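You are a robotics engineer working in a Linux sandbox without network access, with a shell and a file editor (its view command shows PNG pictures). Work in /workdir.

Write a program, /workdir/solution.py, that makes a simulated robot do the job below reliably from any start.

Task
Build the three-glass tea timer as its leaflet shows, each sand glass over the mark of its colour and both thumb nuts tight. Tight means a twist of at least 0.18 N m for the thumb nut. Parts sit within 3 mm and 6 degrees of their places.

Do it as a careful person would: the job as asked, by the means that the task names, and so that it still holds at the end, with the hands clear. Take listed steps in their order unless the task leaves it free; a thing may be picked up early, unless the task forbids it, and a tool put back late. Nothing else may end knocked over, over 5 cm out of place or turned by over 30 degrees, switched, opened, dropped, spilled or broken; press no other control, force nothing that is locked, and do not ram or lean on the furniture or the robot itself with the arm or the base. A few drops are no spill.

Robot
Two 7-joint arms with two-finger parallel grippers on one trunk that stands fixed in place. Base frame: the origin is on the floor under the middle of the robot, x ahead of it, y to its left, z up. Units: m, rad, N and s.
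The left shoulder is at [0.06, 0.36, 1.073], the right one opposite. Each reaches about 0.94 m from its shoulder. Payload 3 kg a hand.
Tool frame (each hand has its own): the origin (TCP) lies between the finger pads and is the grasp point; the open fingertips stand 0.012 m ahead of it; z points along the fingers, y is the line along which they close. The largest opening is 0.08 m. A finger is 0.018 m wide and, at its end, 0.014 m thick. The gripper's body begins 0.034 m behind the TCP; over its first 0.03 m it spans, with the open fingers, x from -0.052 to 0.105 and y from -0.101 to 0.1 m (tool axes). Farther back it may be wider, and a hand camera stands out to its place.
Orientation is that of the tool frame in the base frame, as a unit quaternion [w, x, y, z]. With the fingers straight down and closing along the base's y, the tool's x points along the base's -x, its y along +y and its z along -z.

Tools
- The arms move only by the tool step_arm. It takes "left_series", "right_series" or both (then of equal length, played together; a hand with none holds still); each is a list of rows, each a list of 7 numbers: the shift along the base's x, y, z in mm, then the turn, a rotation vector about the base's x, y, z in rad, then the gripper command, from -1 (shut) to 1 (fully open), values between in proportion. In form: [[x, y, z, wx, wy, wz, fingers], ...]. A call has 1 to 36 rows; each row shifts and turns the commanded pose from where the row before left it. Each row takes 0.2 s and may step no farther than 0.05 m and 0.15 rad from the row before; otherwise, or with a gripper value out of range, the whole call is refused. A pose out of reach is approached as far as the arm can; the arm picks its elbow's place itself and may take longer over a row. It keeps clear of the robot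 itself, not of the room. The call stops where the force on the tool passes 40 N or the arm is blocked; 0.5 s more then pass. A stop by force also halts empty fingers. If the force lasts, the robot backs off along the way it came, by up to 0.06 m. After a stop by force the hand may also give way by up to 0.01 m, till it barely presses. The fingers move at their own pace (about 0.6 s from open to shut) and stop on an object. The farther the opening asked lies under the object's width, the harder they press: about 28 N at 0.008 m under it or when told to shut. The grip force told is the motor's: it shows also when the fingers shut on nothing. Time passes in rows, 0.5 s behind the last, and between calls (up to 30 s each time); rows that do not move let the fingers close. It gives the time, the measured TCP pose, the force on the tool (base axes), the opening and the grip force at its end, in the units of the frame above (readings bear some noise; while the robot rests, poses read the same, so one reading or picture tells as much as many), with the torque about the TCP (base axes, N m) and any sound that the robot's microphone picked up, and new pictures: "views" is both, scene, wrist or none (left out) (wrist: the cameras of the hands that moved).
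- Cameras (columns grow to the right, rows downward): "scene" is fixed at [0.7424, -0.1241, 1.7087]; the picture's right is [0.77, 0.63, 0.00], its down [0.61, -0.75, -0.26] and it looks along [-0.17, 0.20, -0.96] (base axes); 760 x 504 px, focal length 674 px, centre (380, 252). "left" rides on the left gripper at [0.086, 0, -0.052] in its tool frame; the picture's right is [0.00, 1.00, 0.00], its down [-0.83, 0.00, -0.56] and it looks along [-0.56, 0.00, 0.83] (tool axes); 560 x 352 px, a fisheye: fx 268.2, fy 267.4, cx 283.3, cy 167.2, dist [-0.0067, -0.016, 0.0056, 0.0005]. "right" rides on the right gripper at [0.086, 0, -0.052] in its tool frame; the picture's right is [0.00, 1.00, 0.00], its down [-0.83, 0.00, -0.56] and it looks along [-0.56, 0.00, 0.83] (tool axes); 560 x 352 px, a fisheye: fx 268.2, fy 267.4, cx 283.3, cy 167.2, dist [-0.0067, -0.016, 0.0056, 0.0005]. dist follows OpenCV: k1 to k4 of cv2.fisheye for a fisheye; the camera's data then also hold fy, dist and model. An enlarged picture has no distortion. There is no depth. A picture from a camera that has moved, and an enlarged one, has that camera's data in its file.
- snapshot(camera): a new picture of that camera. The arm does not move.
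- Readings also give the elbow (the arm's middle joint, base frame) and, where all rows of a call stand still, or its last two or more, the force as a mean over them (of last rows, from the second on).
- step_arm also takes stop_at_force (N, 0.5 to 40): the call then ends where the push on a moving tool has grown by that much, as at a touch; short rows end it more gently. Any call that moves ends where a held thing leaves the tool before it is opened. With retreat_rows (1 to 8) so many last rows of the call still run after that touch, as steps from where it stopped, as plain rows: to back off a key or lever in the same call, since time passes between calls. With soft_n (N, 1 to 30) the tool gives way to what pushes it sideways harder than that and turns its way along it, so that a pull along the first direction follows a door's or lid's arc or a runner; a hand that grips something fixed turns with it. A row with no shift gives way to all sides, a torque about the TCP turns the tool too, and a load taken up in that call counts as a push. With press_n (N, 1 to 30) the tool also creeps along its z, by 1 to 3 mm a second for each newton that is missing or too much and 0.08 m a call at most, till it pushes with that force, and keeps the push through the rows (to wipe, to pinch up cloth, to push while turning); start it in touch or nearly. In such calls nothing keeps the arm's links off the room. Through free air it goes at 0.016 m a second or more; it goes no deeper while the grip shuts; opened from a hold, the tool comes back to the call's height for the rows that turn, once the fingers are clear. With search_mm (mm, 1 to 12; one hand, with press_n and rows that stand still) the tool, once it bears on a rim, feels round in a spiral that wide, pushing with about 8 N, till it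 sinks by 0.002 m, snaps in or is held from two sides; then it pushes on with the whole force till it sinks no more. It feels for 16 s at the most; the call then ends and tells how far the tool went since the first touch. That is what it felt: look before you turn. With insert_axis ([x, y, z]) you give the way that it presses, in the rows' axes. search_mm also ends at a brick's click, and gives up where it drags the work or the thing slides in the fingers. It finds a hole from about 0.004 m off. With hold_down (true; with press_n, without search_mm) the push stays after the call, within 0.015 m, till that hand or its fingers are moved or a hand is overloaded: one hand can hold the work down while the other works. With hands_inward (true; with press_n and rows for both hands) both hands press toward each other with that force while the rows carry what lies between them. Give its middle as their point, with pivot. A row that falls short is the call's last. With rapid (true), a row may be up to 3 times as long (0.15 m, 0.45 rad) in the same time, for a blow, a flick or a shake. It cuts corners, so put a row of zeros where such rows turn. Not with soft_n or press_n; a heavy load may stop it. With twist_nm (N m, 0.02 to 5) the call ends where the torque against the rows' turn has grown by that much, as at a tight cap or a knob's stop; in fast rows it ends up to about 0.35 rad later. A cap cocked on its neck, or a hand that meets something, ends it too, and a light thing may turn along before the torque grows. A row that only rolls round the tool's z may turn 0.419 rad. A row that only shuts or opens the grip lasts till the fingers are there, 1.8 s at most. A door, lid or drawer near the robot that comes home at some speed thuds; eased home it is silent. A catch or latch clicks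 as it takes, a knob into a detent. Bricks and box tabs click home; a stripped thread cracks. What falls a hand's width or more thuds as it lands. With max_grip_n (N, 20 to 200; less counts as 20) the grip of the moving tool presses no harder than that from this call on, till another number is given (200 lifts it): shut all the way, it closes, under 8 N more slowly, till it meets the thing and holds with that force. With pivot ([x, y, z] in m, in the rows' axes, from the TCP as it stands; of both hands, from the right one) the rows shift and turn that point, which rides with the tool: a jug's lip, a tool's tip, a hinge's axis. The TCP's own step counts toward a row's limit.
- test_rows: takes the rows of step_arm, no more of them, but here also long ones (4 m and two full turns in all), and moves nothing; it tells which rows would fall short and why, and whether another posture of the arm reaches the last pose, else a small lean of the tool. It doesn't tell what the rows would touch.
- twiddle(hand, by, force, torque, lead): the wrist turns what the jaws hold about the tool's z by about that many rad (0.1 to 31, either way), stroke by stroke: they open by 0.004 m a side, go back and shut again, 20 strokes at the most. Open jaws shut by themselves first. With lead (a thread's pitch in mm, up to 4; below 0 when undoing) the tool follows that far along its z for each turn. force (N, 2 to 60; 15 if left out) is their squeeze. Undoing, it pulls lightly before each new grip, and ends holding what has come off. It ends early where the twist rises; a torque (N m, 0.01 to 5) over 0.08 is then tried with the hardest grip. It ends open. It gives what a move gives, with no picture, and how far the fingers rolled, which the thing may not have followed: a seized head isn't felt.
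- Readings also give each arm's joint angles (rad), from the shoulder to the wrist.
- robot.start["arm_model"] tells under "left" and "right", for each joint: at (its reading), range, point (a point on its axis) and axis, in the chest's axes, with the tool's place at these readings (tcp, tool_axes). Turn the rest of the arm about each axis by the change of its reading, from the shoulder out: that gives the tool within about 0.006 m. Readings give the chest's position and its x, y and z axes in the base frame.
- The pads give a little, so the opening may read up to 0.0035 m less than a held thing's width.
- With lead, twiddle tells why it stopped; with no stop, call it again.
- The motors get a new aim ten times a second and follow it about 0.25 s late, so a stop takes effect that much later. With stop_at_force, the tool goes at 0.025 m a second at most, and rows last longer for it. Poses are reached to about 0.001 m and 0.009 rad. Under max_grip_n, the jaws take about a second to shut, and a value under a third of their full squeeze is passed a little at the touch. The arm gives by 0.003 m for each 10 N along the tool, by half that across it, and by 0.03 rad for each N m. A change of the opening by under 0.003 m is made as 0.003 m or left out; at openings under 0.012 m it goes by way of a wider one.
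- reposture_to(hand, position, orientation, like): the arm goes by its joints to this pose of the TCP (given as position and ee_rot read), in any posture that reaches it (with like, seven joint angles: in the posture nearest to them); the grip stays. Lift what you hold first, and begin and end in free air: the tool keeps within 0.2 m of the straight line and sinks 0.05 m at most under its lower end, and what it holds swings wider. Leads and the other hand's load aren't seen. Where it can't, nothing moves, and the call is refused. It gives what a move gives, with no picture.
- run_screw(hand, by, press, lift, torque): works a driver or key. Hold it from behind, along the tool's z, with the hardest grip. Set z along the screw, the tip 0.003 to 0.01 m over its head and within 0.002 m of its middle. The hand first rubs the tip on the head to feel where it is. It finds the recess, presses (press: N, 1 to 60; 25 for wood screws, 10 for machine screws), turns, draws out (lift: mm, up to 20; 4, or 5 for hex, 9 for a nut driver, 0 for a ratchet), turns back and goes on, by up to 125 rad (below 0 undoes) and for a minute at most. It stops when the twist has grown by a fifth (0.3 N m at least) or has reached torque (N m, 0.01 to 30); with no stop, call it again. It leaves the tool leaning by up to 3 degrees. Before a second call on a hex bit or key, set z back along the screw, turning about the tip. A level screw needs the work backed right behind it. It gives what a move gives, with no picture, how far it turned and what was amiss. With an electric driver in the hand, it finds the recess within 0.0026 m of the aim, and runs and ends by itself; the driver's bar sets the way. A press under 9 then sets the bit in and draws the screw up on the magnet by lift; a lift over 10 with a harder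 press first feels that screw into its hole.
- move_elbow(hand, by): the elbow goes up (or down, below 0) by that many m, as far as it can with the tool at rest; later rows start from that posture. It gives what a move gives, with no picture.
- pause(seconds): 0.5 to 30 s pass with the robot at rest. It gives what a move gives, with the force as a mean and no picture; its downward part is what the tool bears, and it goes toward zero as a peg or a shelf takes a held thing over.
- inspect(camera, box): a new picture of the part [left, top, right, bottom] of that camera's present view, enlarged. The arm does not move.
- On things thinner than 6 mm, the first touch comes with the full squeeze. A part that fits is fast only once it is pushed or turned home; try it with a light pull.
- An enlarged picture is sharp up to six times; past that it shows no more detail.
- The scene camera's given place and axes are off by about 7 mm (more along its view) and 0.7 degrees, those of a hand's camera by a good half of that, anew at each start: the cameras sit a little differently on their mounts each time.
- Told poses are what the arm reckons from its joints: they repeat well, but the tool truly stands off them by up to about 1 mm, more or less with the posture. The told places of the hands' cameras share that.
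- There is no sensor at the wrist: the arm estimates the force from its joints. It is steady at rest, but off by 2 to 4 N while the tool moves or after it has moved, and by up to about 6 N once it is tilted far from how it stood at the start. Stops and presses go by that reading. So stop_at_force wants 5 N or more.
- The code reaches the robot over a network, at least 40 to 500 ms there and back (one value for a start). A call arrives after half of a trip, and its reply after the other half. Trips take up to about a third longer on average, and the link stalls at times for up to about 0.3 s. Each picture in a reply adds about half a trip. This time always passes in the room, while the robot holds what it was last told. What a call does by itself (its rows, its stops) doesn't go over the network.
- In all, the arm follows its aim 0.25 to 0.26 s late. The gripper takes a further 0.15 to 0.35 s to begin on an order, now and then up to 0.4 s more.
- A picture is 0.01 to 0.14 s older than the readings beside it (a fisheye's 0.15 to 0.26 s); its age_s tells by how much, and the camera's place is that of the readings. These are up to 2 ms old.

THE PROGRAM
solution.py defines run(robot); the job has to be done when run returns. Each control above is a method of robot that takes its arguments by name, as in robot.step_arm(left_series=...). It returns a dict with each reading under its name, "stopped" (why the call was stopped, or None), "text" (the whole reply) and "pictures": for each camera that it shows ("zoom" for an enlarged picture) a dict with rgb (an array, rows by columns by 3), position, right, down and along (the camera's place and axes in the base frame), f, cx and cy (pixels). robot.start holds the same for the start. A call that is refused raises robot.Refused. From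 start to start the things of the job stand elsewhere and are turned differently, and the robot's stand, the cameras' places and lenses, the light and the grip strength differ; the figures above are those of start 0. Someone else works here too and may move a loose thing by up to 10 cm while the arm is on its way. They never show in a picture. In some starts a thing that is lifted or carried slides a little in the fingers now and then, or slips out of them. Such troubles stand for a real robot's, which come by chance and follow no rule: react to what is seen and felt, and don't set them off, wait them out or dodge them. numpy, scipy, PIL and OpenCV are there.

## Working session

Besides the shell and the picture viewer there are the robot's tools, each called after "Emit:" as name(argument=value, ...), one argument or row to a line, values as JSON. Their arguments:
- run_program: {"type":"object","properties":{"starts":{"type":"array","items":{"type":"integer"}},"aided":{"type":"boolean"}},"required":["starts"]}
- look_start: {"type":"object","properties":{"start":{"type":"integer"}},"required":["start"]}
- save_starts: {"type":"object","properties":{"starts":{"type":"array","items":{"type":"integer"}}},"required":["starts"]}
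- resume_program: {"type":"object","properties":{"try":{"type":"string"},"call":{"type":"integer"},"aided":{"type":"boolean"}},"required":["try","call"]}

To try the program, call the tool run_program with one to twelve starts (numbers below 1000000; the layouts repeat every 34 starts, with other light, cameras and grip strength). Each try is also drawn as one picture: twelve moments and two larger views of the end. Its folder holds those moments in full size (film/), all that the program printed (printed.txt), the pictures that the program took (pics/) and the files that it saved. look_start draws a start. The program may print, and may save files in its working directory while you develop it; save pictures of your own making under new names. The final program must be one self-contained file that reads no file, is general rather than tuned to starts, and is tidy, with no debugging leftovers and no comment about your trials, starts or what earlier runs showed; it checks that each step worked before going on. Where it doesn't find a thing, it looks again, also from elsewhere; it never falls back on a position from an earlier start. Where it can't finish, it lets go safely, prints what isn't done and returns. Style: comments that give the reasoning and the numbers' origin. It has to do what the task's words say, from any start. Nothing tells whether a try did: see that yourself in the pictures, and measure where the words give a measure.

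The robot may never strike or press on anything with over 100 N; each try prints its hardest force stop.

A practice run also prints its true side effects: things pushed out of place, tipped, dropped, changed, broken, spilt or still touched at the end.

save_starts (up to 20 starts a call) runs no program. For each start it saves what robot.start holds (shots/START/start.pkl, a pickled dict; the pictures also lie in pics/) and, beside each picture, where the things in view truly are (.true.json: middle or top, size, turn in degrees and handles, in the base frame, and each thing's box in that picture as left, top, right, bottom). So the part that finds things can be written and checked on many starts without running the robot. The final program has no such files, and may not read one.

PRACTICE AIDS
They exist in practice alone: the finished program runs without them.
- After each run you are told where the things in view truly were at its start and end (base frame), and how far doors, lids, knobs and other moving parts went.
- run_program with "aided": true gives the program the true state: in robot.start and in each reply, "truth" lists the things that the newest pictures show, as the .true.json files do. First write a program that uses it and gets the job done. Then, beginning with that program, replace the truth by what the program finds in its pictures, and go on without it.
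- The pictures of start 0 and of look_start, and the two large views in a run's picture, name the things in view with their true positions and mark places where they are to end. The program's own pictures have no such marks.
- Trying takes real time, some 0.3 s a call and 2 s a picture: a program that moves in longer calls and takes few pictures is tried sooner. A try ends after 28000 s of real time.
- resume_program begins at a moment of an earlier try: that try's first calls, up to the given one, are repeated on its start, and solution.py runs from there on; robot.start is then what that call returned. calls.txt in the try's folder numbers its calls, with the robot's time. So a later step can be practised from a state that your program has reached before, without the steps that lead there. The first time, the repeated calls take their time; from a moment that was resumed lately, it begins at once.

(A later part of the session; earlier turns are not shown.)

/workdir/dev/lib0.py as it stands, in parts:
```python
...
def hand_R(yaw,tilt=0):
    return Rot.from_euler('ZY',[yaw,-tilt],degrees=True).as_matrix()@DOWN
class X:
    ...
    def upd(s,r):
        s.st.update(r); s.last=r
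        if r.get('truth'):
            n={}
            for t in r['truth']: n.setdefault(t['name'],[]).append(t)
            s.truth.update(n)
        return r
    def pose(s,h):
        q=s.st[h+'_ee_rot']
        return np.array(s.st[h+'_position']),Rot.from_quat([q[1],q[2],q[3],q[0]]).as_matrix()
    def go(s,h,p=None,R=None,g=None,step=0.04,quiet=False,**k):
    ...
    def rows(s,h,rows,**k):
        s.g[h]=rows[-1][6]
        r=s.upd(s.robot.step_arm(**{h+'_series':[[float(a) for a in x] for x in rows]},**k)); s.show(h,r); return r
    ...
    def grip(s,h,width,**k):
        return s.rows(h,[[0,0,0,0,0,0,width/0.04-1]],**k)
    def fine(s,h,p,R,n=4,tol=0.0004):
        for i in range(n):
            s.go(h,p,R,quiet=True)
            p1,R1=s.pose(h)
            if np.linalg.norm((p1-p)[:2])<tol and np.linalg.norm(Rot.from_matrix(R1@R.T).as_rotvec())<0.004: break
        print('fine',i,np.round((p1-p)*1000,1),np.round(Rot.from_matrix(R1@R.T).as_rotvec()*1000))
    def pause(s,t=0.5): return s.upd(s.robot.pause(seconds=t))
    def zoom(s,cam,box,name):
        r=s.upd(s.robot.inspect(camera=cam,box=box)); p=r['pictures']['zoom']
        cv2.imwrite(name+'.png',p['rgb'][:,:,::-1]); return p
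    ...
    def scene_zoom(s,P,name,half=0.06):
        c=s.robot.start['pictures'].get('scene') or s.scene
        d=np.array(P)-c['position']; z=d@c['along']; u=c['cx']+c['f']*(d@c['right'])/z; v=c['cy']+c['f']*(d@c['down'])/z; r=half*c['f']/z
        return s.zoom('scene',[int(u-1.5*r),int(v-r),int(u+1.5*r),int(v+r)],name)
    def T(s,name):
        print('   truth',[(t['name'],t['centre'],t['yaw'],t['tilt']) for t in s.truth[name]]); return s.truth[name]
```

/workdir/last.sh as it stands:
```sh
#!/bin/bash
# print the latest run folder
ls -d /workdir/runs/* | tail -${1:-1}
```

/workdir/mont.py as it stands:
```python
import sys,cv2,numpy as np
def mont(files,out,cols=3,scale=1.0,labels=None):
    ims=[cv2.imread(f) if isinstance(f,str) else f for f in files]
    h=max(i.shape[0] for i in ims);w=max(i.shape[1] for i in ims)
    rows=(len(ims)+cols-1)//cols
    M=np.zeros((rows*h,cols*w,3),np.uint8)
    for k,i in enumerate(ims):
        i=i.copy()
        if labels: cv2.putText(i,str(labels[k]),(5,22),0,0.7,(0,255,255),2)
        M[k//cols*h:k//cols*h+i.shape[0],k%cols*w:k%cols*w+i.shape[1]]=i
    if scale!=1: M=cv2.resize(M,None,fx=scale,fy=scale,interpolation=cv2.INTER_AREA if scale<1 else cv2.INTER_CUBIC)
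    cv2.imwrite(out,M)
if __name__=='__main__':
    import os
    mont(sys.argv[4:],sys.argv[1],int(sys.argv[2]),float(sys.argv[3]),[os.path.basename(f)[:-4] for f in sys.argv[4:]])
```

View /workdir/tmp/a.png

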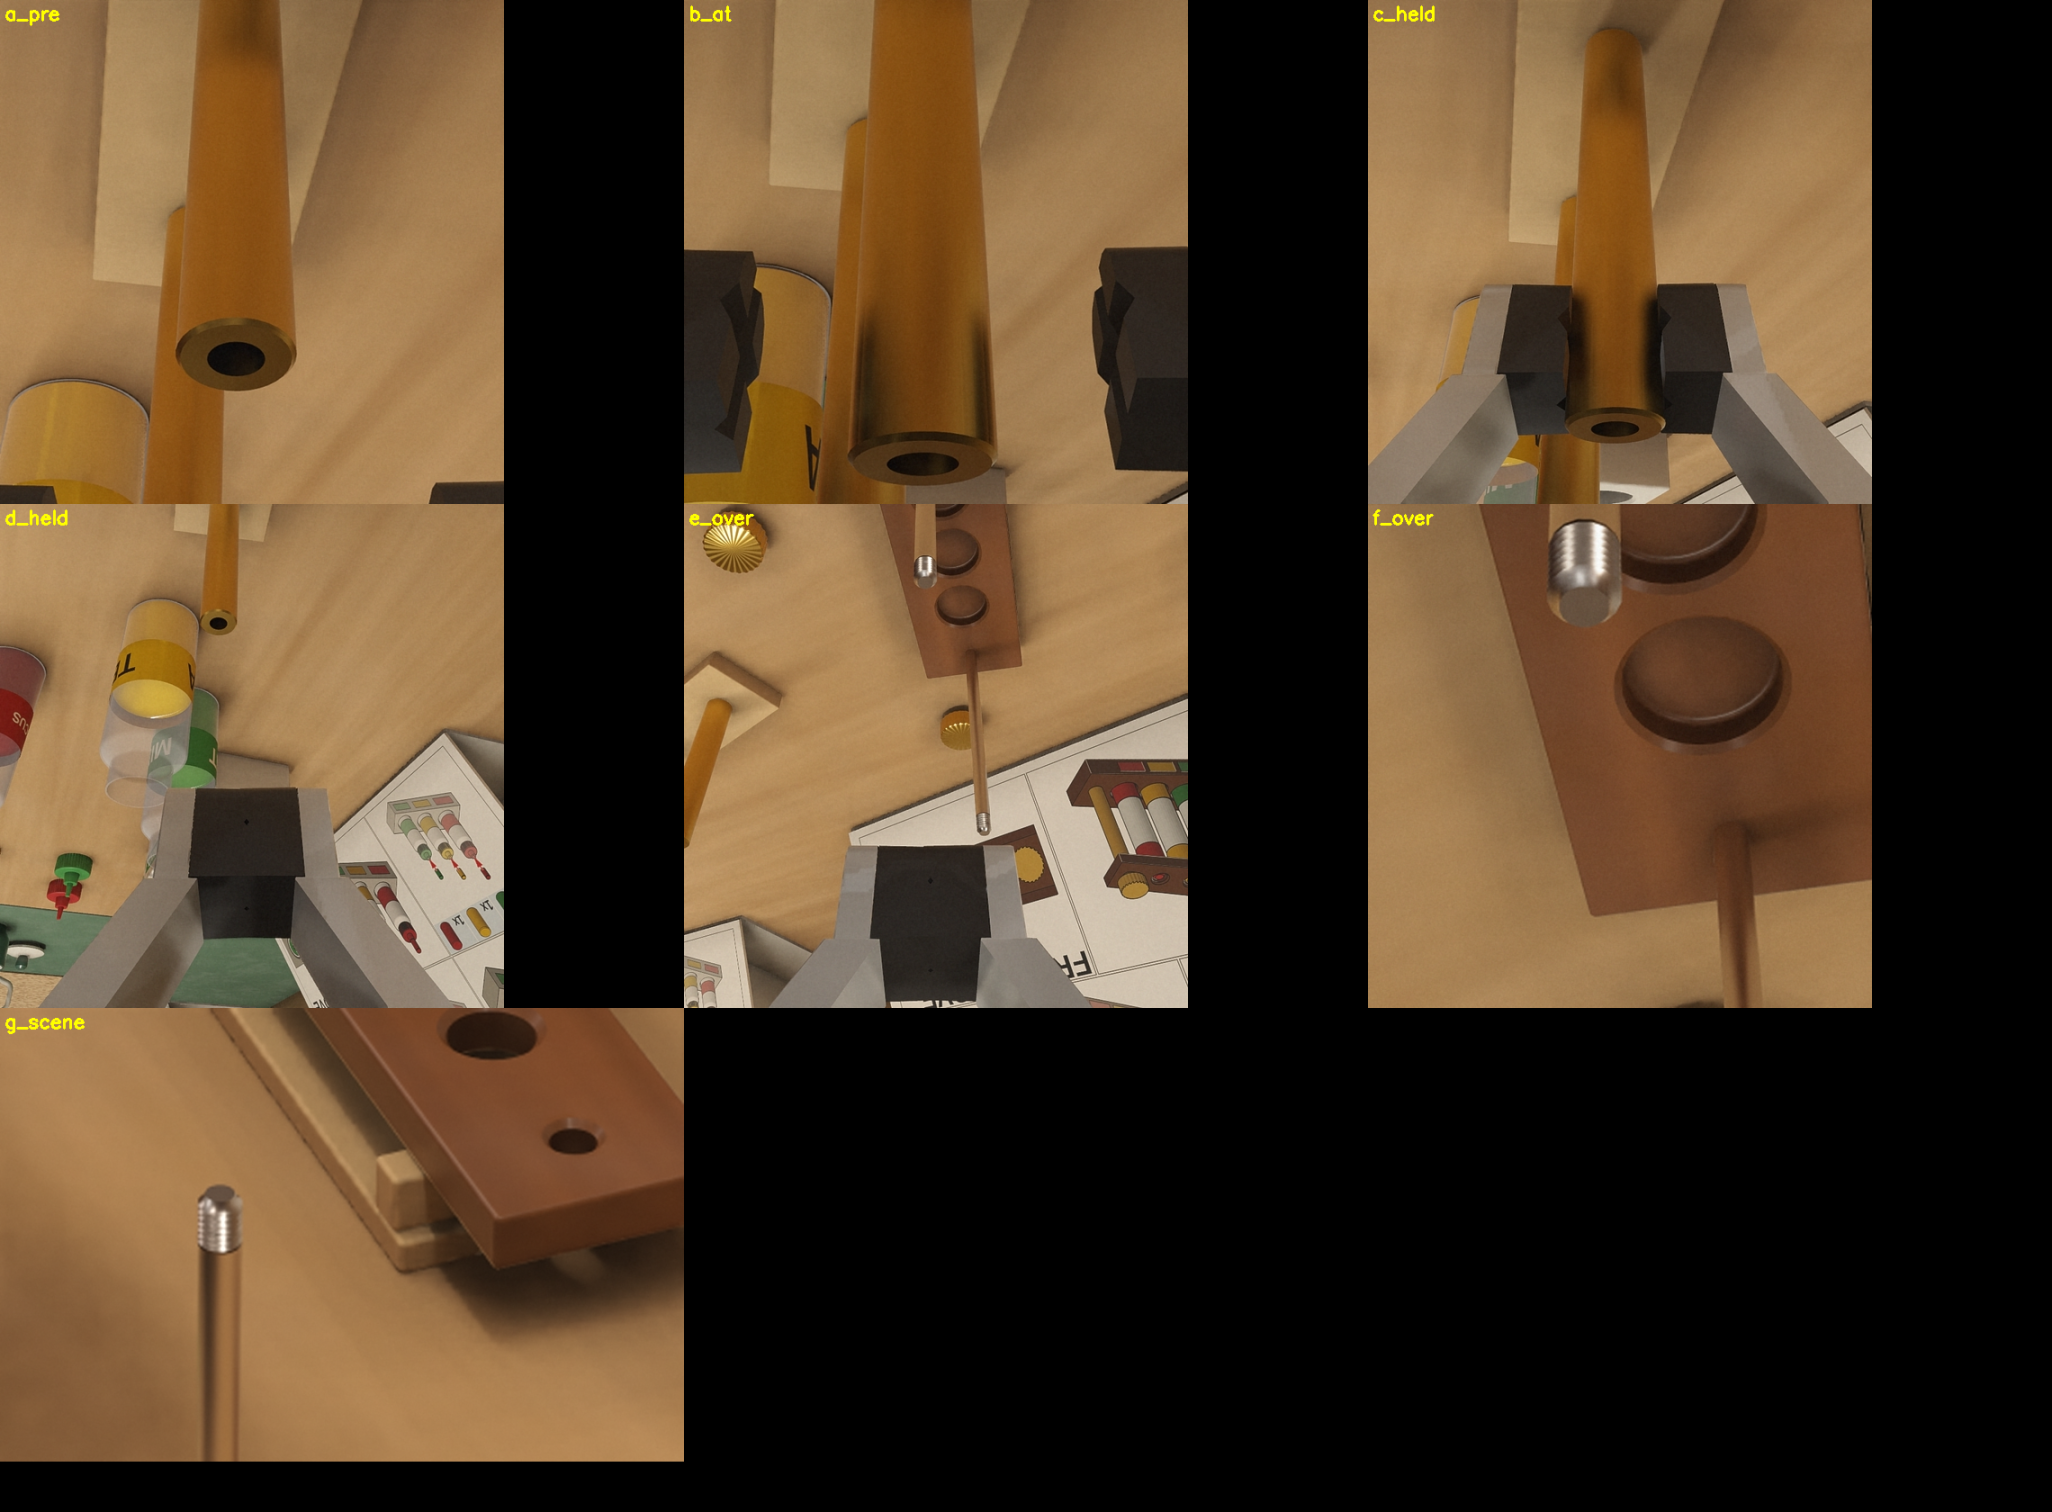

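```bash
cd /workdir; cat $(./last.sh)/calls.txt | tr '\n' ';'; cat > dev/e2.py <<'E'
def run(robot):
    x=X(robot); h='right'; x.g[h]=-1
    for i in range(9):
        x.rows(h,[[0,0,5,0,0,0,-1]])
        x.zoom(h,[183,120,383,320],'c_%d'%i)
        x.T('timer pillar')
E
cat dev/lib0.py dev/e2.py > solution.py
```

```text
1 2.0 s step_arm;2 4.3 s step_arm;3 5.4 s step_arm;4 6.1 s step_arm;5 6.9 s step_arm;6 7.6 s step_arm;7 8.7 s pause;8 8.8 s inspect;9 9.8 s step_arm;10 10.5 s step_arm;11 11.3 s step_arm;12 12.0 s step_arm;13 13.1 s pause;14 13.1 s inspect;15 14.3 s step_arm;16 14.4 s inspect;17 15.9 s step_arm;18 17.0 s step_arm;19 17.1 s inspect;20 19.1 s step_arm;21 19.8 s step_arm;22 20.6 s step_arm;23 21.3 s step_arm;24 22.1 s step_arm;25 23.1 s pause;26 23.2 s inspect;27 23.3 s inspect;28 23.4 s inspect;
```

Emit:
resume_program(
  try="006_start8",
  call=15,
  aided=true,
)

```text
start 8: the program ran to its end; ended at 22 s after 18 calls; force stops 0; side effects: none; picture: runs/007_start8/film.png
truly, at the start (base frame, m): timer base middle [0.563, 0.066, 0.793], turned -110.0 degrees; green sand glass middle [0.442, -0.041, 0.787], turned -11.0 degrees; yellow sand glass middle [0.313, -0.016, 0.787], turned -11.0 degrees; red sand glass middle [0.377, -0.029, 0.787], turned -11.0 degrees; timer pillar middle [0.738, 0.094, 0.787], turned 11.0 degrees; timer pillar middle [0.807, 0.107, 0.787], turned 11.0 degrees; timer top bar middle [0.368, 0.139, 0.751], turned -7.0 degrees; thumb nut middle [0.65, 0.013, 0.738], turned -108.0 degrees; thumb nut middle [0.624, 0.19, 0.738], turned -71.0 degrees; leaflet middle [0.549, 0.341, 0.863], turned 5.0 degrees; sand glass rack middle [0.377, -0.029, 0.738], turned -11.0 degrees; ribbed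 rest middle [0.368, 0.139, 0.738], turned -7.0 degrees; peg board middle [0.773, 0.1, 0.747], turned 11.0 degrees
truly, at the end (base frame, m): timer base middle [0.563, 0.066, 0.793], turned -110.0 degrees; green sand glass middle [0.442, -0.041, 0.787], turned -11.0 degrees; yellow sand glass middle [0.313, -0.016, 0.787], turned -11.0 degrees; red sand glass middle [0.377, -0.029, 0.787], turned -11.0 degrees; timer pillar middle [0.738, 0.093, 0.787], turned 23.0 degrees; timer pillar middle [0.807, 0.107, 0.787], turned 11.0 degrees; timer top bar middle [0.368, 0.139, 0.751], turned -7.0 degrees; thumb nut middle [0.65, 0.013, 0.738], turned -108.0 degrees; thumb nut middle [0.624, 0.19, 0.738], turned -71.0 degrees; peg board middle [0.773, 0.1, 0.747], turned 11.0 degrees; small tea syrup bottle middle [0.92, 0.102, 0.79], turned 0.0 degrees; small mint syrup bottle middle [1.0, 0.142, 0.79], turned 0.0 degrees; small hibiscus syrup bottle middle [1.0, 0.012, 0.79], turned 0.0 degrees; leaflet middle [0.549, 0.341, 0.863], turned 5.0 degrees; ribbed rest middle [0.368, 0.139, 0.738], turned -7.0 degrees; sand glass rack middle [0.377, -0.029, 0.738], turned -11.0 degrees
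    15.1 None at [0.7379, 0.0938, 0.829] [0.083, -0.175, 0.981, 0.017] F [-1.0, -0.4, -2.9] M [0.15, -0.21, -0.23] w 0.0145 43.2 []
   truth [('timer pillar', [0.738, 0.094, 0.792], 11.0, 0), ('timer pillar', [0.807, 0.107, 0.787], 11.0, 0)]
    15.9 None at [0.7379, 0.0938, 0.8334] [0.083, -0.175, 0.981, 0.017] F [-0.2, 0.5, -2.8] M [0.13, -0.07, -0.13] w 0.0145 42.8 []
   truth [('timer pillar', [0.738, 0.094, 0.797], 11.0, 0), ('timer pillar', [0.807, 0.107, 0.787], 11.0, 0)]
    16.8 None at [0.7379, 0.0936, 0.8387] [0.083, -0.175, 0.981, 0.017] F [0.0, 1.4, -2.8] M [-0.03, -0.07, -0.2] w 0.0145 42.8 []
   truth [('timer pillar', [0.738, 0.094, 0.802], 11.0, 0), ('timer pillar', [0.807, 0.107, 0.787], 11.0, 0)]
    17.7 None at [0.7385, 0.0939, 0.8458] [0.084, -0.175, 0.981, 0.018] F [0.6, 0.7, -0.2] M [0.08, 0.02, -0.24] w 0.008 0.7 []
   truth [('timer pillar', [0.738, 0.094, 0.787], 23.0, 1), ('timer pillar', [0.807, 0.107, 0.787], 11.0, 0)]
    18.2 stopped in row 1 (right hand): the held thing left the tool; the commanded pose is now the measured one at [0.7382, 0.0944, 0.8457] [0.083, -0.175, 0.981, 0.018] F [0.1, 0.9, 0.5] M [0.06, 0.0, -0.21] w 0.0 33.7 ['stopped in row 1 (right hand): the held thing left the tool; the commanded pose is now the measured one']
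   truth [('timer pillar', [0.738, 0.093, 0.787], 23.0, 1), ('timer pillar', [0.807, 0.107, 0.787], 11.0, 0)]
    19.0 None at [0.7379, 0.0942, 0.8508] [0.084, -0.175, 0.981, 0.018] F [-0.5, 0.8, -2.1] M [0.07, -0.08, -0.27] w 0.0 34.1 []
   truth [('timer pillar', [0.738, 0.093, 0.787], 23.0, 0), ('timer pillar', [0.807, 0.107, 0.787], 11.0, 0)]
    19.9 None at [0.7376, 0.0941, 0.8554] [0.084, -0.175, 0.981, 0.018] F [-0.1, 0.4, -2.1] M [0.15, -0.02, -0.27] w 0.0 33.3 []
   truth [('timer pillar', [0.738, 0.093, 0.787], 23.0, 0), ('timer pillar', [0.807, 0.107, 0.787], 11.0, 0)]
    20.7 None at [0.7384, 0.095, 0.861] [0.084, -0.175, 0.981, 0.018] F [0.0, 1.3, -1.9] M [0.09, -0.03, -0.25] w 0.0 33.8 []
   truth [('timer pillar', [0.738, 0.093, 0.787], 23.0, 0), ('timer pillar', [0.807, 0.107, 0.787], 11.0, 0)]
    21.6 None at [0.7375, 0.0946, 0.8651] [0.084, -0.175, 0.981, 0.017] F [-0.1, 0.9, -0.9] M [0.14, -0.05, -0.15] w 0.0 33.7 []
   truth [('timer pillar', [0.738, 0.093, 0.787], 23.0, 0), ('timer pillar', [0.807, 0.107, 0.787], 11.0, 0)]
```

```bash
cd $(/workdir/last.sh);  python3 ../../mont.py ../../tmp/a.png 5 0.6 [a-z]_*.png
```

```text
(no output)
```

View /workdir/tmp/a.png

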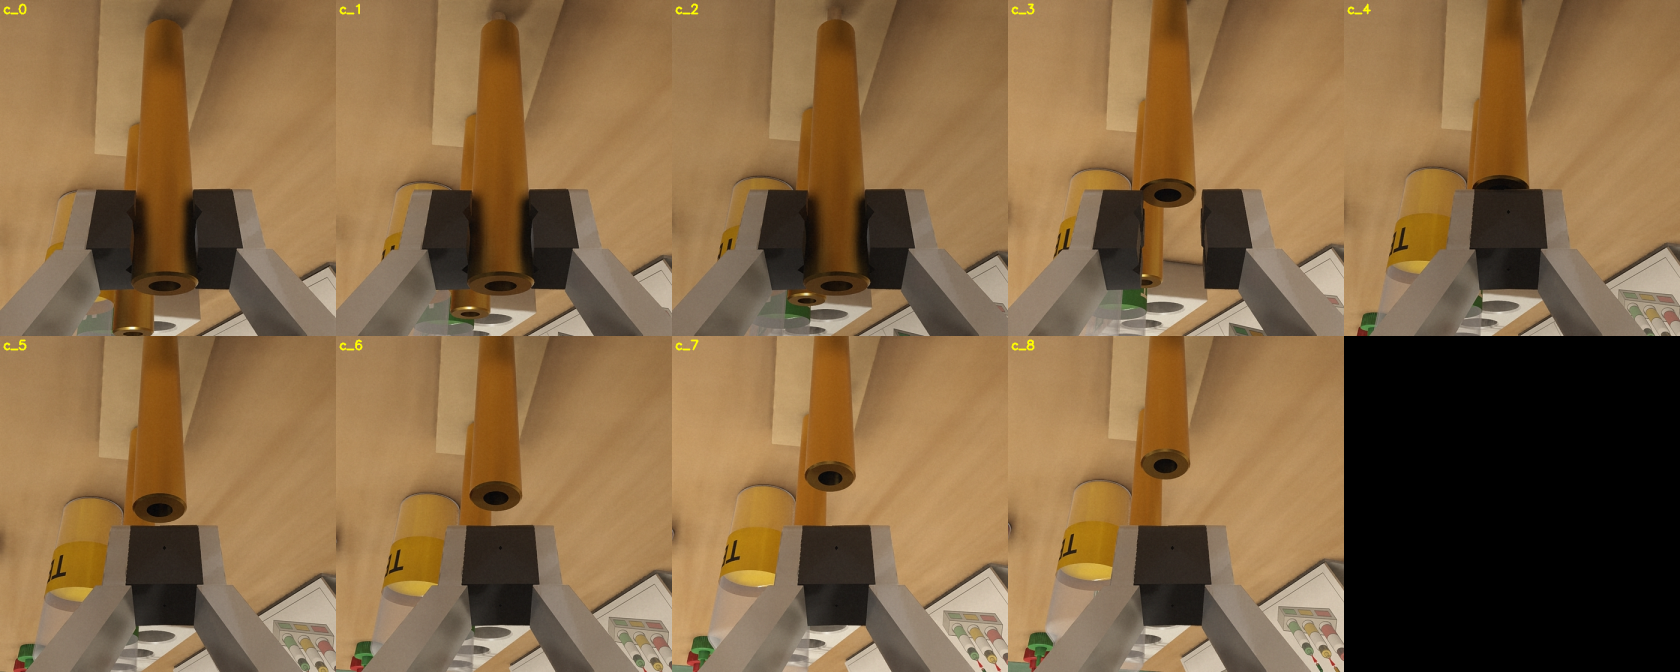

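```bash
cd /workdir; cat > dev/e2.py <<'E'
def run(robot):
    x=X(robot); h='right'; x.g[h]=-1
    x.grip(h,0.04)
    p=np.array([0.738,0.0935,0.824]); R=hand_R(20,10)
    x.fine(h,p,R); x.grip(h,0)
    x.go(h,p+[0,0,0.04],R,step=0.01)
    x.go(h,p+[0,0,0.13],R)
    x.zoom(h,[183,120,383,320],'d_held')
    x.T('timer pillar')
    a=np.radians(-110); u=np.array([np.cos(a),np.sin(a),0]); c=np.array([0.563,0.066,0])
    rod=min([c+0.062*u,c-0.062*u],key=lambda q:q[0]); rod[2]=0.856
    R=hand_R(20,10)
    x.go(h,rod+[0,0,0.082+0.02],R)
    x.fine(h,rod+[0,0,0.082+0.006],R); x.pause()
    x.zoom(h,[183,100,383,300],'e_over')
    x.zoom(h,[253,120,313,180],'f_over')
    x.scene_zoom(rod,'g_scene',0.03)
    x.T('timer pillar')
    for dx,dy in [(0,0),(1,0),(2,0),(3,0),(-1,0),(-2,0),(-3,0),(0,1),(0,2),(0,3),(0,-1),(0,-2),(0,-3)]:
        print('--',dx,dy)
        x.go(h,rod+[dx/1000,dy/1000,0.082+0.004],R,quiet=True)
        x.rows(h,[[0,0,-2,0,0,0,-1]]*7,stop_at_force=5)
        print('     off',np.round((x.pose(h)[0]-rod-[0,0,0.082])*1000,1))
        x.zoom(h,[243,110,323,190],'i_%d_%d'%(dx,dy)); x.T('timer base')
        x.rows(h,[[0,0,(rod[2]+0.088-x.pose(h)[0][2])*1000,0,0,0,-1]])
E
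sed -i "s/c=s.robot.start\['pictures'\].get('scene') or s.scene/c=s.scene if hasattr(s,'scene') else s.robot.snapshot(camera='scene')['pictures']['scene']; s.scene=c/" dev/lib0.py
cat dev/lib0.py dev/e2.py > solution.py
```

```text
(no output)
```

Emit:
resume_program(
  try="006_start8",
  call=17,
  aided=true,
)

```text
start 8: the program ran to its end; ended at 76 s after 70 calls; force stops 0; side effects: timer pillar is still touched; picture: runs/008_start8/film.png
truly, at the start (base frame, m): timer base middle [0.563, 0.066, 0.793], turned -110.0 degrees; green sand glass middle [0.442, -0.041, 0.787], turned -11.0 degrees; yellow sand glass middle [0.313, -0.016, 0.787], turned -11.0 degrees; red sand glass middle [0.377, -0.029, 0.787], turned -11.0 degrees; timer pillar middle [0.738, 0.094, 0.787], turned 11.0 degrees; timer pillar middle [0.807, 0.107, 0.787], turned 11.0 degrees; timer top bar middle [0.368, 0.139, 0.751], turned -7.0 degrees; thumb nut middle [0.65, 0.013, 0.738], turned -108.0 degrees; thumb nut middle [0.624, 0.19, 0.738], turned -71.0 degrees; leaflet middle [0.549, 0.341, 0.863], turned 5.0 degrees; sand glass rack middle [0.377, -0.029, 0.738], turned -11.0 degrees; ribbed rest middle [0.368, 0.139, 0.738], turned -7.0 degrees; peg board middle [0.773, 0.1, 0.747], turned 11.0 degrees
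truly, at the end (base frame, m): timer base middle [0.563, 0.066, 0.793], turned -109.0 degrees; green sand glass middle [0.442, -0.041, 0.787], turned -11.0 degrees; yellow sand glass middle [0.313, -0.016, 0.787], turned -11.0 degrees; red sand glass middle [0.377, -0.029, 0.787], turned -11.0 degrees; timer pillar middle [0.542, 0.005, 0.907], turned 14.0 degrees; timer pillar middle [0.807, 0.107, 0.787], turned 11.0 degrees; timer top bar middle [0.368, 0.139, 0.751], turned -7.0 degrees; thumb nut middle [0.65, 0.013, 0.738], turned -108.0 degrees; thumb nut middle [0.624, 0.19, 0.738], turned -71.0 degrees; sand glass rack middle [0.377, -0.029, 0.738], turned -11.0 degrees; ribbed rest middle [0.368, 0.139, 0.738], turned -7.0 degrees; peg board middle [0.773, 0.101, 0.747], turned 11.0 degrees; leaflet middle [0.549, 0.341, 0.863], turned 5.0 degrees; small tea syrup bottle middle [0.92, 0.102, 0.79], turned 0.0 degrees
 0.0145 43.1 ["stopped in row 4 (right hand): the force on the tool changed by as much as was asked; the commanded pose now lies on the row's line, as far along as the tool got"]
     off [-0.4  0.9 -0.7]
   truth [('timer base', [0.564, 0.067, 0.793], -109.0, 0)]
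    57.9 None at [0.5412, 0.0086, 0.9441] [0.087, -0.171, 0.981, 0.017] F [-0.3, 1.1, -2.6] M [-0.04, -0.07, -0.24] w 0.0145 42.8 []
-- 0 2
    60.6 None at [0.542, 0.0095, 0.9279] [0.088, -0.174, 0.981, 0.013] F [-0.6, 1.4, -0.9] M [-0.04, -0.07, 0.03] w 0.0145 43.2 []
     off [  0.2   1.8 -10.1]
   truth [('timer base', [0.564, 0.069, 0.793], -110.0, 0)]
    61.5 None at [0.542, 0.0097, 0.9438] [0.087, -0.175, 0.981, 0.013] F [0.0, 0.5, -2.4] M [0.06, -0.03, -0.16] w 0.0145 43.4 []
-- 0 3
    63.9 stopped in row 6 (right hand): the force on the tool changed by as much as was asked; the commanded pose now lies on the row's line, as far along as the tool got at [0.5421, 0.0103, 0.9352] [0.087, -0.175, 0.981, 0.014] F [-0.9, 1.2, -3.0] M [0.05, -0.22, -0.12] w 0.0144 43.1 ["stopped in row 6 (right hand): the force on the tool changed by as much as was asked; the commanded pose now lies on the row's line, as far along as the tool got"]
     off [ 0.3  2.6 -2.8]
   truth [('timer base', [0.564, 0.069, 0.793], -110.0, 0)]
    65.0 None at [0.5419, 0.0101, 0.9445] [0.087, -0.175, 0.981, 0.014] F [0.2, 0.6, -1.9] M [0.03, -0.02, -0.15] w 0.0144 42.9 []
-- 0 -1
    67.7 None at [0.5416, 0.0073, 0.9276] [0.084, -0.17, 0.982, 0.016] F [-0.3, 0.9, -1.3] M [0.08, 0.02, 0.12] w 0.0144 43.0 []
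     off [ -0.2  -0.4 -10.4]
   truth [('timer base', [0.563, 0.067, 0.793], -110.0, 0)]
    68.5 None at [0.5417, 0.007, 0.9442] [0.083, -0.17, 0.982, 0.016] F [-0.7, 1.4, -3.5] M [-0.08, -0.01, -0.08] w 0.0144 43.2 []
-- 0 -2
    71.2 None at [0.5422, 0.0056, 0.9283] [0.087, -0.175, 0.981, 0.015] F [-1.0, -0.1, -0.8] M [0.14, -0.11, 0.18] w 0.0144 43.2 []
     off [ 0.4 -2.1 -9.7]
   truth [('timer base', [0.563, 0.066, 0.793], -109.0, 0)]
    72.1 None at [0.5421, 0.0054, 0.9435] [0.086, -0.175, 0.981, 0.014] F [-0.1, 1.0, -1.1] M [0.03, 0.0, -0.23] w 0.0144 42.9 []
-- 0 -3
    74.8 None at [0.5417, 0.0051, 0.9285] [0.09, -0.174, 0.981, 0.018] F [-0.7, 0.7, -0.5] M [-0.05, -0.07, -0.09] w 0.0144 42.9 []
     off [-0.1 -2.6 -9.5]
   truth [('timer base', [0.563, 0.066, 0.793], -109.0, 0)]
    75.7 None at [0.5416, 0.0049, 0.9433] [0.089, -0.174, 0.981, 0.018] F [1.5, 1.1, -2.4] M [0.05, 0.21, -0.05] w 0.0144 43.6 []
```

```bash
cd $(/workdir/last.sh); cut -c1-230 printed.txt; python3 ../../mont.py ../../tmp/a.png 6 0.5 [a-z]_*.png
```

```text
    17.1 None at [0.7378, 0.0938, 0.864] [0.086, -0.176, 0.981, 0.015] F [0.1, 1.3, -2.0] M [0.07, -0.03, -0.09] w 0.0395 0.0 []
fine 3 [ 0.3  0.2 -0.9] [-1. -3. -4.]
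    21.7 None at [0.7382, 0.0936, 0.8231] [0.087, -0.171, 0.981, 0.015] F [-0.8, 1.9, -0.8] M [-0.19, -0.2, 0.01] w 0.0145 42.8 []
go 23.3 None at [0.7381 0.0936 0.864 ] err [0.1 0.1 0. ] [-2. -1. -4.] F [-0.8, 0.5, -2.9] w 0.0145 42.9 []
go 24.4 None at [0.739  0.0937 0.9536] err [ 1.   0.2 -0.4] [-3.  1.  6.] F [-0.2, 0.7, -3.2] w 0.0145 42.9 []
   truth [('timer pillar', [0.739, 0.094, 0.917], 12.0, 0), ('timer pillar', [0.807, 0.107, 0.787], 11.0, 0)]
go 27.1 None at [0.5418 0.0086 0.9587] err [0.  0.9 0.7] [ 8. -1. -3.] F [-0.7, -0.2, -2.5] w 0.0145 43.2 []
fine 2 [0.1 0.3 0.1] [-0.  2. -2.]
   truth [('timer pillar', [0.542, 0.008, 0.908], 12.0, 0), ('timer pillar', [0.807, 0.107, 0.787], 11.0, 0)]
-- 0 0
    34.2 None at [0.5416, 0.0075, 0.9282] [0.087, -0.176, 0.98, 0.017] F [-0.1, 0.5, -0.3] M [-0.04, -0.11, 0.11] w 0.0145 42.9 []
     off [-0.2 -0.2 -9.8]
   truth [('timer base', [0.563, 0.067, 0.793], -110.0, 0)]
    35.1 None at [0.5414, 0.0076, 0.9433] [0.086, -0.176, 0.98, 0.016] F [1.3, 0.8, -2.2] M [0.0, 0.13, -0.1] w 0.0145 43.0 []
-- 1 0
    37.8 None at [0.5431, 0.0074, 0.9286] [0.087, -0.171, 0.981, 0.016] F [0.3, 0.6, -0.2] M [0.12, -0.06, 0.07] w 0.0145 43.3 []
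     off [ 1.3 -0.3 -9.4]
   truth [('timer base', [0.564, 0.067, 0.793], -109.0, 0)]
    38.7 None at [0.5429, 0.0075, 0.9441] [0.087, -0.171, 0.981, 0.017] F [-1.1, 1.1, -3.1] M [-0.08, -0.23, -0.07] w 0.0145 42.7 []
-- 2 0
    41.4 None at [0.544, 0.0076, 0.9286] [0.084, -0.172, 0.981, 0.013] F [0.4, 1.2, 0.0] M [-0.11, 0.08, 0.22] w 0.0145 43.3 []
     off [ 2.2 -0.1 -9.4]
   truth [('timer base', [0.564, 0.067, 0.793], -109.0, 0)]
    42.2 None at [0.5438, 0.0077, 0.9433] [0.084, -0.172, 0.981, 0.013] F [-0.7, 1.2, -2.4] M [-0.02, -0.16, -0.05] w 0.0145 43.4 []
-- 3 0
    44.6 stopped in row 5 (right hand): the force on the tool changed by as much as was asked; the commanded pose now lies on the row's line, as far along as the tool got at [0.5448, 0.0076, 0.9366] [0.087, -0.176, 0.98, 0.016] F 
     off [ 3.  -0.1 -1.4]
   truth [('timer base', [0.564, 0.067, 0.793], -109.0, 0)]
    45.5 None at [0.5449, 0.0077, 0.944] [0.087, -0.176, 0.98, 0.017] F [-0.5, 0.5, -2.9] M [0.09, -0.07, -0.1] w 0.0145 42.6 []
-- -1 0
    47.7 stopped in row 4 (right hand): the force on the tool changed by as much as was asked; the commanded pose now lies on the row's line, as far along as the tool got at [0.5408, 0.0077, 0.9373] [0.084, -0.172, 0.981, 0.013] F
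     off [-1.  -0.  -0.7]
   truth [('timer base', [0.564, 0.067, 0.793], -109.0, 0)]
    48.5 None at [0.5408, 0.0078, 0.9435] [0.084, -0.172, 0.981, 0.013] F [-1.7, 1.2, -2.4] M [-0.06, -0.2, -0.14] w 0.0145 43.4 []
-- -2 0
    50.8 stopped in row 5 (right hand): the force on the tool changed by as much as was asked; the commanded pose now lies on the row's line, as far along as the tool got at [0.5401, 0.0077, 0.937] [0.087, -0.171, 0.981, 0.017] F 
     off [-1.7 -0.  -1. ]
   truth [('timer base', [0.564, 0.067, 0.793], -109.0, 0)]
    51.7 None at [0.5397, 0.0075, 0.9437] [0.087, -0.171, 0.981, 0.017] F [-0.5, 1.1, -2.6] M [-0.13, -0.17, -0.11] w 0.0145 43.2 []
-- -3 0
    54.1 stopped in row 5 (right hand): the force on the tool changed by as much as was asked; the commanded pose now lies on the row's line, as far along as the tool got at [0.5389, 0.0083, 0.937] [0.084, -0.176, 0.981, 0.013] F 
     off [-2.9  0.6 -1. ]
   truth [('timer base', [0.564, 0.067, 0.793], -109.0, 0)]
    54.9 None at [0.539, 0.0081, 0.9441] [0.084, -0.175, 0.981, 0.013] F [0.1, -0.5, -3.5] M [0.09, -0.19, -0.13] w 0.0145 42.8 []
-- 0 1
    57.1 stopped in row 4 (right hand): the force on the tool changed by as much as was asked; the commanded pose now lies on the row's line, as far along as the tool got at [0.5414, 0.0086, 0.9373] [0.087, -0.171, 0.981, 0.017] F
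     off [-0.4  0.9 -0.7]
   truth [('timer base', [0.564, 0.067, 0.793], -109.0, 0)]
    57.9 None at [0.5412, 0.0086, 0.9441] [0.087, -0.171, 0.981, 0.017] F [-0.3, 1.1, -2.6] M [-0.04, -0.07, -0.24] w 0.0145 42.8 []
-- 0 2
    60.6 None at [0.542, 0.0095, 0.9279] [0.088, -0.174, 0.981, 0.013] F [-0.6, 1.4, -0.9] M [-0.04, -0.07, 0.03] w 0.0145 43.2 []
     off [  0.2   1.8 -10.1]
   truth [('timer base', [0.564, 0.069, 0.793], -110.0, 0)]
    61.5 None at [0.542, 0.0097, 0.9438] [0.087, -0.175, 0.981, 0.013] F [0.0, 0.5, -2.4] M [0.06, -0.03, -0.16] w 0.0145 43.4 []
-- 0 3
    63.9 stopped in row 6 (right hand): the force on the tool changed by as much as was asked; the commanded pose now lies on the row's line, as far along as the tool got at [0.5421, 0.0103, 0.9352] [0.087, -0.175, 0.981, 0.014] F
     off [ 0.3  2.6 -2.8]
   truth [('timer base', [0.564, 0.069, 0.793], -110.0, 0)]
    65.0 None at [0.5419, 0.0101, 0.9445] [0.087, -0.175, 0.981, 0.014] F [0.2, 0.6, -1.9] M [0.03, -0.02, -0.15] w 0.0144 42.9 []
-- 0 -1
    67.7 None at [0.5416, 0.0073, 0.9276] [0.084, -0.17, 0.982, 0.016] F [-0.3, 0.9, -1.3] M [0.08, 0.02, 0.12] w 0.0144 43.0 []
     off [ -0.2  -0.4 -10.4]
   truth [('timer base', [0.563, 0.067, 0.793], -110.0, 0)]
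    68.5 None at [0.5417, 0.007, 0.9442] [0.083, -0.17, 0.982, 0.016] F [-0.7, 1.4, -3.5] M [-0.08, -0.01, -0.08] w 0.0144 43.2 []
-- 0 -2
    71.2 None at [0.5422, 0.0056, 0.9283] [0.087, -0.175, 0.981, 0.015] F [-1.0, -0.1, -0.8] M [0.14, -0.11, 0.18] w 0.0144 43.2 []
     off [ 0.4 -2.1 -9.7]
   truth [('timer base', [0.563, 0.066, 0.793], -109.0, 0)]
    72.1 None at [0.5421, 0.0054, 0.9435] [0.086, -0.175, 0.981, 0.014] F [-0.1, 1.0, -1.1] M [0.03, 0.0, -0.23] w 0.0144 42.9 []
-- 0 -3
    74.8 None at [0.5417, 0.0051, 0.9285] [0.09, -0.174, 0.981, 0.018] F [-0.7, 0.7, -0.5] M [-0.05, -0.07, -0.09] w 0.0144 42.9 []
     off [-0.1 -2.6 -9.5]
   truth [('timer base', [0.563, 0.066, 0.793], -109.0, 0)]
    75.7 None at [0.5416, 0.0049, 0.9433] [0.089, -0.174, 0.981, 0.018] F [1.5, 1.1, -2.4] M [0.05, 0.21, -0.05] w 0.0144 43.6 []
```

View /workdir/tmp/a.png

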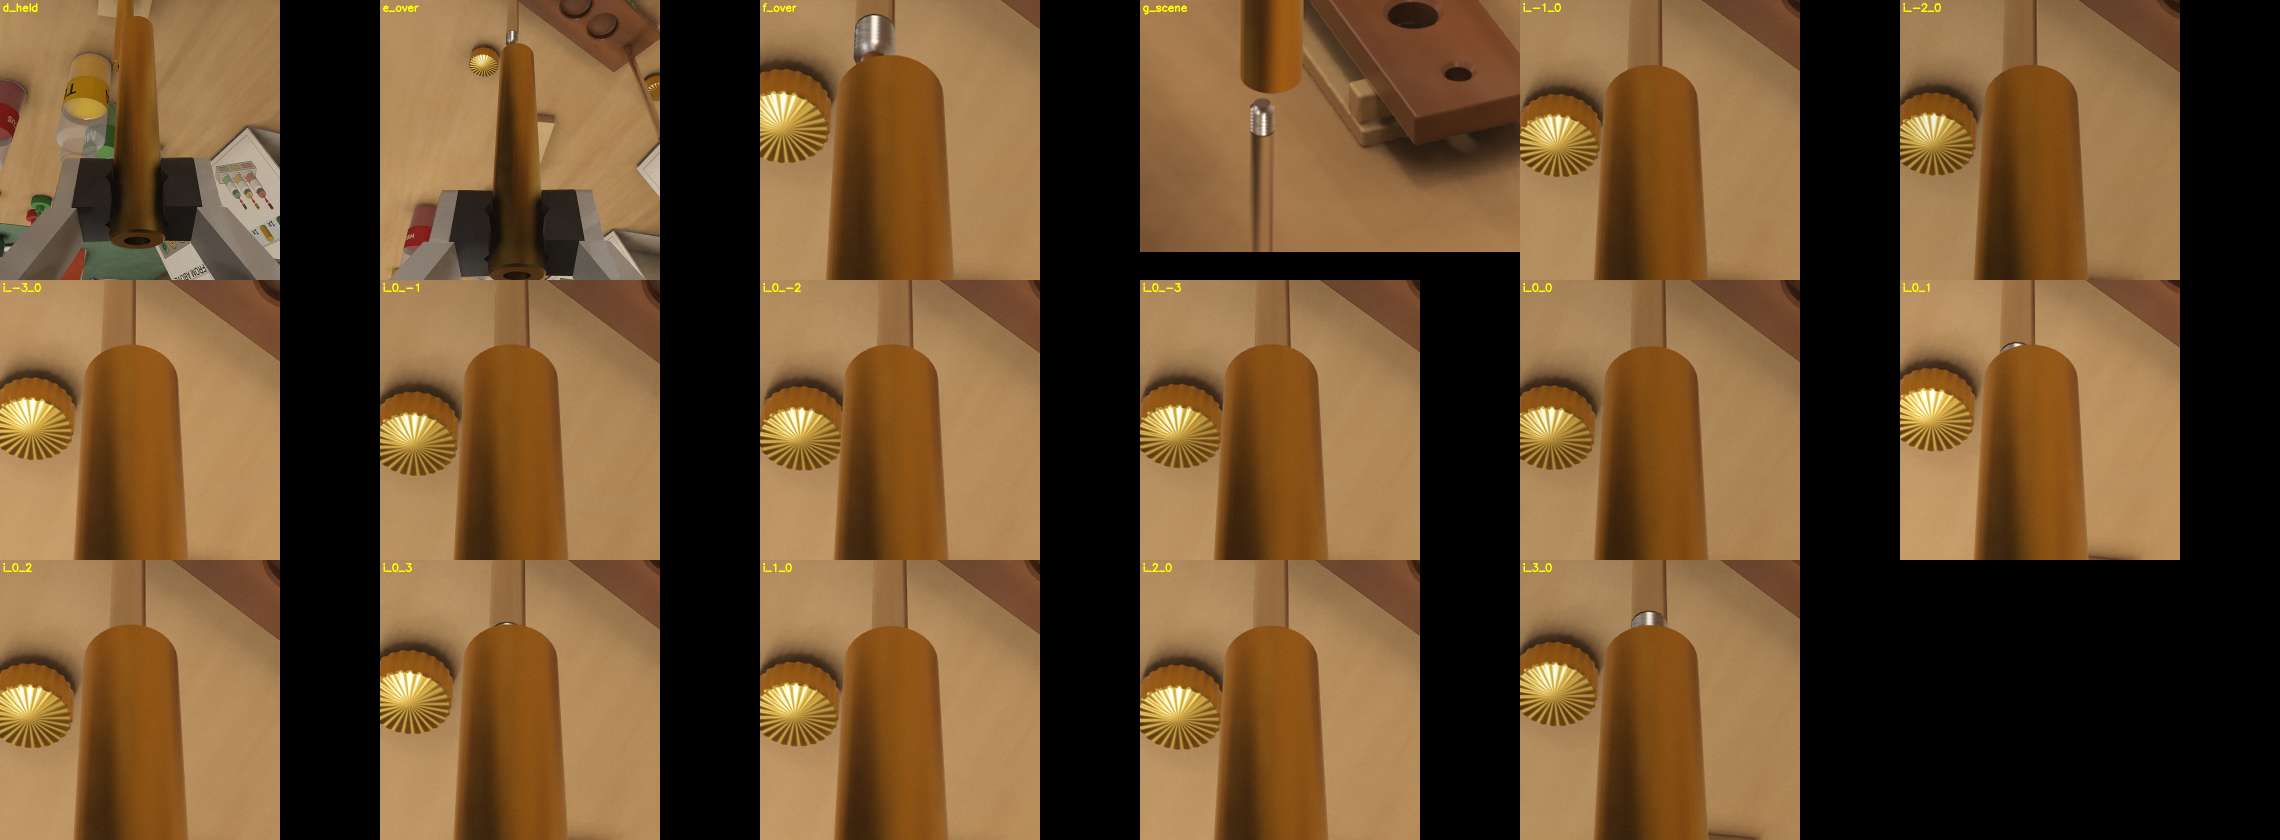

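```bash
cd /workdir; cat > dev/e3.py <<'E'
def run(robot):
    x=X(robot); h='right'; x.g[h]=-1
    def base():
        x.upd(robot.snapshot(camera='scene'))
        B=x.T('timer base')[0]; a=np.radians(B['yaw']); c=np.array(B['centre']); c[2]=0
        return c,np.array([np.cos(a),np.sin(a),0]),B['yaw']
    def Z(z): return np.array([0,0,z])
    def pick(p,R,w,name,up=0.13):
        for k in range(3):
            x.go(h,[p[0],p[1],max(0.96,x.pose(h)[0][2])],R,g=w/0.04-1,quiet=True)
            x.fine(h,p+Z(0.04),R,n=1); x.pause(); x.zoom(h,[183,100,383,300],name+'0')
            x.fine(h,p,R,n=2); x.grip(h,0)
            r=x.go(h,p+Z(0.04),R,step=0.01)
            if r['stopped'] is None: break
        x.go(h,p+Z(up),R,quiet=True); x.zoom(h,[163,80,403,320],name+'1')
    def lower(d): 
        return x.rows(h,[[0,0,-d/10*1000,0,0,0,-1]]*10,stop_at_force=6)
    c,u,yaw=base()
    R=hand_R(20,10)
    x.fine(h,c+0.064*u+Z(0.942),R); lower(0.12); x.scene_zoom(c+Z(0.8),'a_p1',0.09)
    x.grip(h,0.035); x.go(h,x.pose(h)[0]+Z(0.12),quiet=True)
    p=np.array([0.807,0.107,0.824]); R=hand_R(30,33)
    pick(p,R,0.04,'b_p')
    c,u,yaw=base()
    x.go(h,c-0.064*u+Z(0.96),R,quiet=True); x.fine(h,c-0.064*u+Z(0.942),R); x.pause(); x.zoom(h,[163,40,403,280],'b_p2')
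    lower(0.12); x.scene_zoom(c+Z(0.8),'c_p2',0.09)
    x.grip(h,0.035); x.go(h,x.pose(h)[0]+Z(0.12),quiet=True)
    for k,n in [(0,'yellow'),(-1,'green'),(1,'red')]:
        t=x.T(n+' sand glass')[0]; p=np.array(t['centre']); p[2]=0.826
        pick(p,hand_R(0),0.05,'d_'+n)
        c,u,yaw=base(); R=hand_R(yaw+180)
        q=c+0.032*k*u
        x.go(h,q+Z(0.96),R,quiet=True); x.fine(h,q+Z(0.845),R); x.pause(); x.zoom(h,[163,80,403,320],'d_'+n+'2')
        lower(0.02); x.grip(h,0.04); x.go(h,x.pose(h)[0]+Z(0.12),quiet=True)
    x.scene_zoom(c+Z(0.8),'e_gl',0.09)
    for n in ['timer pillar','yellow sand glass','green sand glass','red sand glass']: x.T(n)
    t=x.T('timer top bar')[0]; p=np.array(t['centre']); p[2]=0.753
    pick(p,hand_R(t['yaw']),0.07,'f_bar',0.16)
    c,u,yaw=base(); R=hand_R(yaw+180)
    x.go(h,c+Z(0.91),R,quiet=True); x.fine(h,c+Z(0.866),R); x.pause(); x.zoom(h,[123,20,443,340],'f_bar2')
    x.scene_zoom(c+Z(0.84),'f_bar3',0.06)
    lower(0.03);  x.scene_zoom(c+Z(0.84),'f_bar4',0.06)
    x.grip(h,0.06); x.go(h,x.pose(h)[0]+Z(0.1),quiet=True)
    base(); x.T('timer top bar')
    p=np.array([0.65,0.013,0.744]); R=hand_R(160)
    pick(p,R,0.05,'g_nut',0.16)
    c,u,yaw=base(); R=hand_R(20)
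    q=c+0.064*u
    x.go(h,q+Z(0.9),R,quiet=True); x.fine(h,q+Z(0.874),R); x.pause(); x.zoom(h,[213,170,353,310],'g_nut2')
    x.scene_zoom(q+Z(0.856),'g_nut3',0.03); x.T('thumb nut')
E
cat dev/lib0.py dev/e3.py > solution.py; tail -3 $(./last.sh)/calls.txt
```

```text
85 74.8 s step_arm
86 74.9 s inspect
87 75.7 s step_arm
```

Emit:
resume_program(
  try="008_start8",
  call=87,
  aided=true,
)

```text
start 8: the program ran to its end; ended at 223 s after 135 calls; force stops 0; side effects: timer nut is still touched; picture: runs/009_start8/film.png
truly, at the start (base frame, m): timer base middle [0.563, 0.066, 0.793], turned -110.0 degrees; green sand glass middle [0.442, -0.041, 0.787], turned -11.0 degrees; yellow sand glass middle [0.313, -0.016, 0.787], turned -11.0 degrees; red sand glass middle [0.377, -0.029, 0.787], turned -11.0 degrees; timer pillar middle [0.738, 0.094, 0.787], turned 11.0 degrees; timer pillar middle [0.807, 0.107, 0.787], turned 11.0 degrees; timer top bar middle [0.368, 0.139, 0.751], turned -7.0 degrees; thumb nut middle [0.65, 0.013, 0.738], turned -108.0 degrees; thumb nut middle [0.624, 0.19, 0.738], turned -71.0 degrees; leaflet middle [0.549, 0.341, 0.863], turned 5.0 degrees; sand glass rack middle [0.377, -0.029, 0.738], turned -11.0 degrees; ribbed rest middle [0.368, 0.139, 0.738], turned -7.0 degrees; peg board middle [0.773, 0.1, 0.747], turned 11.0 degrees
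truly, at the end (base frame, m): timer base middle [0.564, 0.066, 0.793], turned -110.0 degrees; green sand glass middle [0.576, 0.097, 0.793], turned 60.0 degrees; yellow sand glass middle [0.564, 0.067, 0.793], turned 60.0 degrees; red sand glass middle [0.553, 0.036, 0.793], turned 59.0 degrees; timer pillar middle [0.542, 0.006, 0.793], turned 14.0 degrees; timer pillar middle [0.586, 0.126, 0.793], turned 11.0 degrees; timer top bar middle [0.564, 0.066, 0.843], turned 70.0 degrees; thumb nut middle [0.542, 0.006, 0.868], turned 112.0 degrees; thumb nut middle [0.624, 0.19, 0.738], turned -71.0 degrees; sand glass rack middle [0.377, -0.029, 0.738], turned -11.0 degrees; ribbed rest middle [0.368, 0.139, 0.738], turned -7.0 degrees; peg board middle [0.773, 0.1, 0.747], turned 11.0 degrees; leaflet middle [0.549, 0.341, 0.863], turned 5.0 degrees; small tea syrup bottle middle [0.92, 0.102, 0.79], turned 0.0 degrees
tool changed by as much as was asked; the commanded pose now lies on the row's line, as far along as the tool got at [0.5527, 0.0359, 0.8328] [-0.001, -0.573, 0.82, 0.0] F [-1.4, 0.4, 1.3] M [-0.03, -0.08, 0.02] w 0.0229 43.4 ["stopped in row 8 (right hand): the force on the tool changed by as much as was asked; the commanded pose now lies on the row's line, as far along as the tool got"]
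    174.9 None at [0.5527, 0.0359, 0.8327] [-0.001, -0.573, 0.82, 0.0] F [-1.5, 0.6, 1.0] M [0.0, -0.06, 0.02] w 0.0399 0.0 []
   truth [('timer pillar', [0.542, 0.006, 0.793], 14.0, 0), ('timer pillar', [0.586, 0.126, 0.793], 11.0, 0)]
   truth [('yellow sand glass', [0.564, 0.067, 0.793], 60.0, 0)]
   truth [('green sand glass', [0.576, 0.097, 0.793], 61.0, 0)]
   truth [('red sand glass', [0.553, 0.036, 0.793], 59.0, 0)]
   truth [('timer top bar', [0.368, 0.139, 0.751], -7.0, 0)]
fine 0 [-1.3  0.2  0.7] [0. 2. 4.]
fine 1 [0.  0.2 0.1] [0. 0. 4.]
    185.4 None at [0.3681, 0.1392, 0.7531] [0.0, 0.059, 0.998, 0.0] F [-0.7, 1.1, 0.0] M [0.06, -0.13, -0.05] w 0.0392 42.9 []
go 186.8 None at [0.3675 0.1386 0.7928] err [-0.5 -0.4 -0.2] [0. 0. 4.] F [0.4, 1.5, -2.5] w 0.0392 42.9 []
   truth [('timer base', [0.564, 0.066, 0.793], -110.0, 0)]
fine 3 [ 0.   0.8 -0.4] [-1.  4.  5.]
    198.3 stopped in row 9 (right hand): the force on the tool changed by as much as was asked; the commanded pose now lies on the row's line, as far along as the tool got at [0.5645, 0.067, 0.845] [-0.002, -0.576, 0.818, 0.001] F [-0.9, -0.1, 0.7] M [0.11, -0.1, 0.0] w 0.0392 43.1 ["stopped in row 9 (right hand): the force on the tool changed by as much as was asked; the commanded pose now lies on the row's line, as far along as the tool got"]
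    199.6 None at [0.5638, 0.0661, 0.8452] [-0.002, -0.576, 0.818, 0.001] F [-1.3, 0.9, 0.1] M [0.02, -0.08, -0.05] w 0.0602 0.1 []
   truth [('timer base', [0.564, 0.066, 0.793], -110.0, 0)]
   truth [('timer top bar', [0.564, 0.066, 0.843], 70.0, 0)]
fine 0 [ 0.5  0.4 -0.3] [ 4. -1. -3.]
fine 1 [0.  0.4 0.2] [ 4. -1.  7.]
    210.6 None at [0.65, 0.0134, 0.7442] [-0.002, 0.985, -0.17, 0.0] F [-1.6, 2.2, -0.7] M [-0.2, -0.31, -0.04] w 0.0261 43.4 []
go 211.9 None at [0.6498 0.0126 0.7834] err [-0.2 -0.4 -0.6] [-4. -1. -3.] F [-0.8, 2.1, -2.7] w 0.0261 42.8 []
   truth [('timer base', [0.564, 0.066, 0.793], -110.0, 0)]
fine 3 [ 0.2 -0.1  0.8] [-3. -5.  3.]
   truth [('thumb nut', [0.542, 0.006, 0.868], 112.0, 0), ('thumb nut', [0.624, 0.19, 0.738], -71.0, 0)]
```

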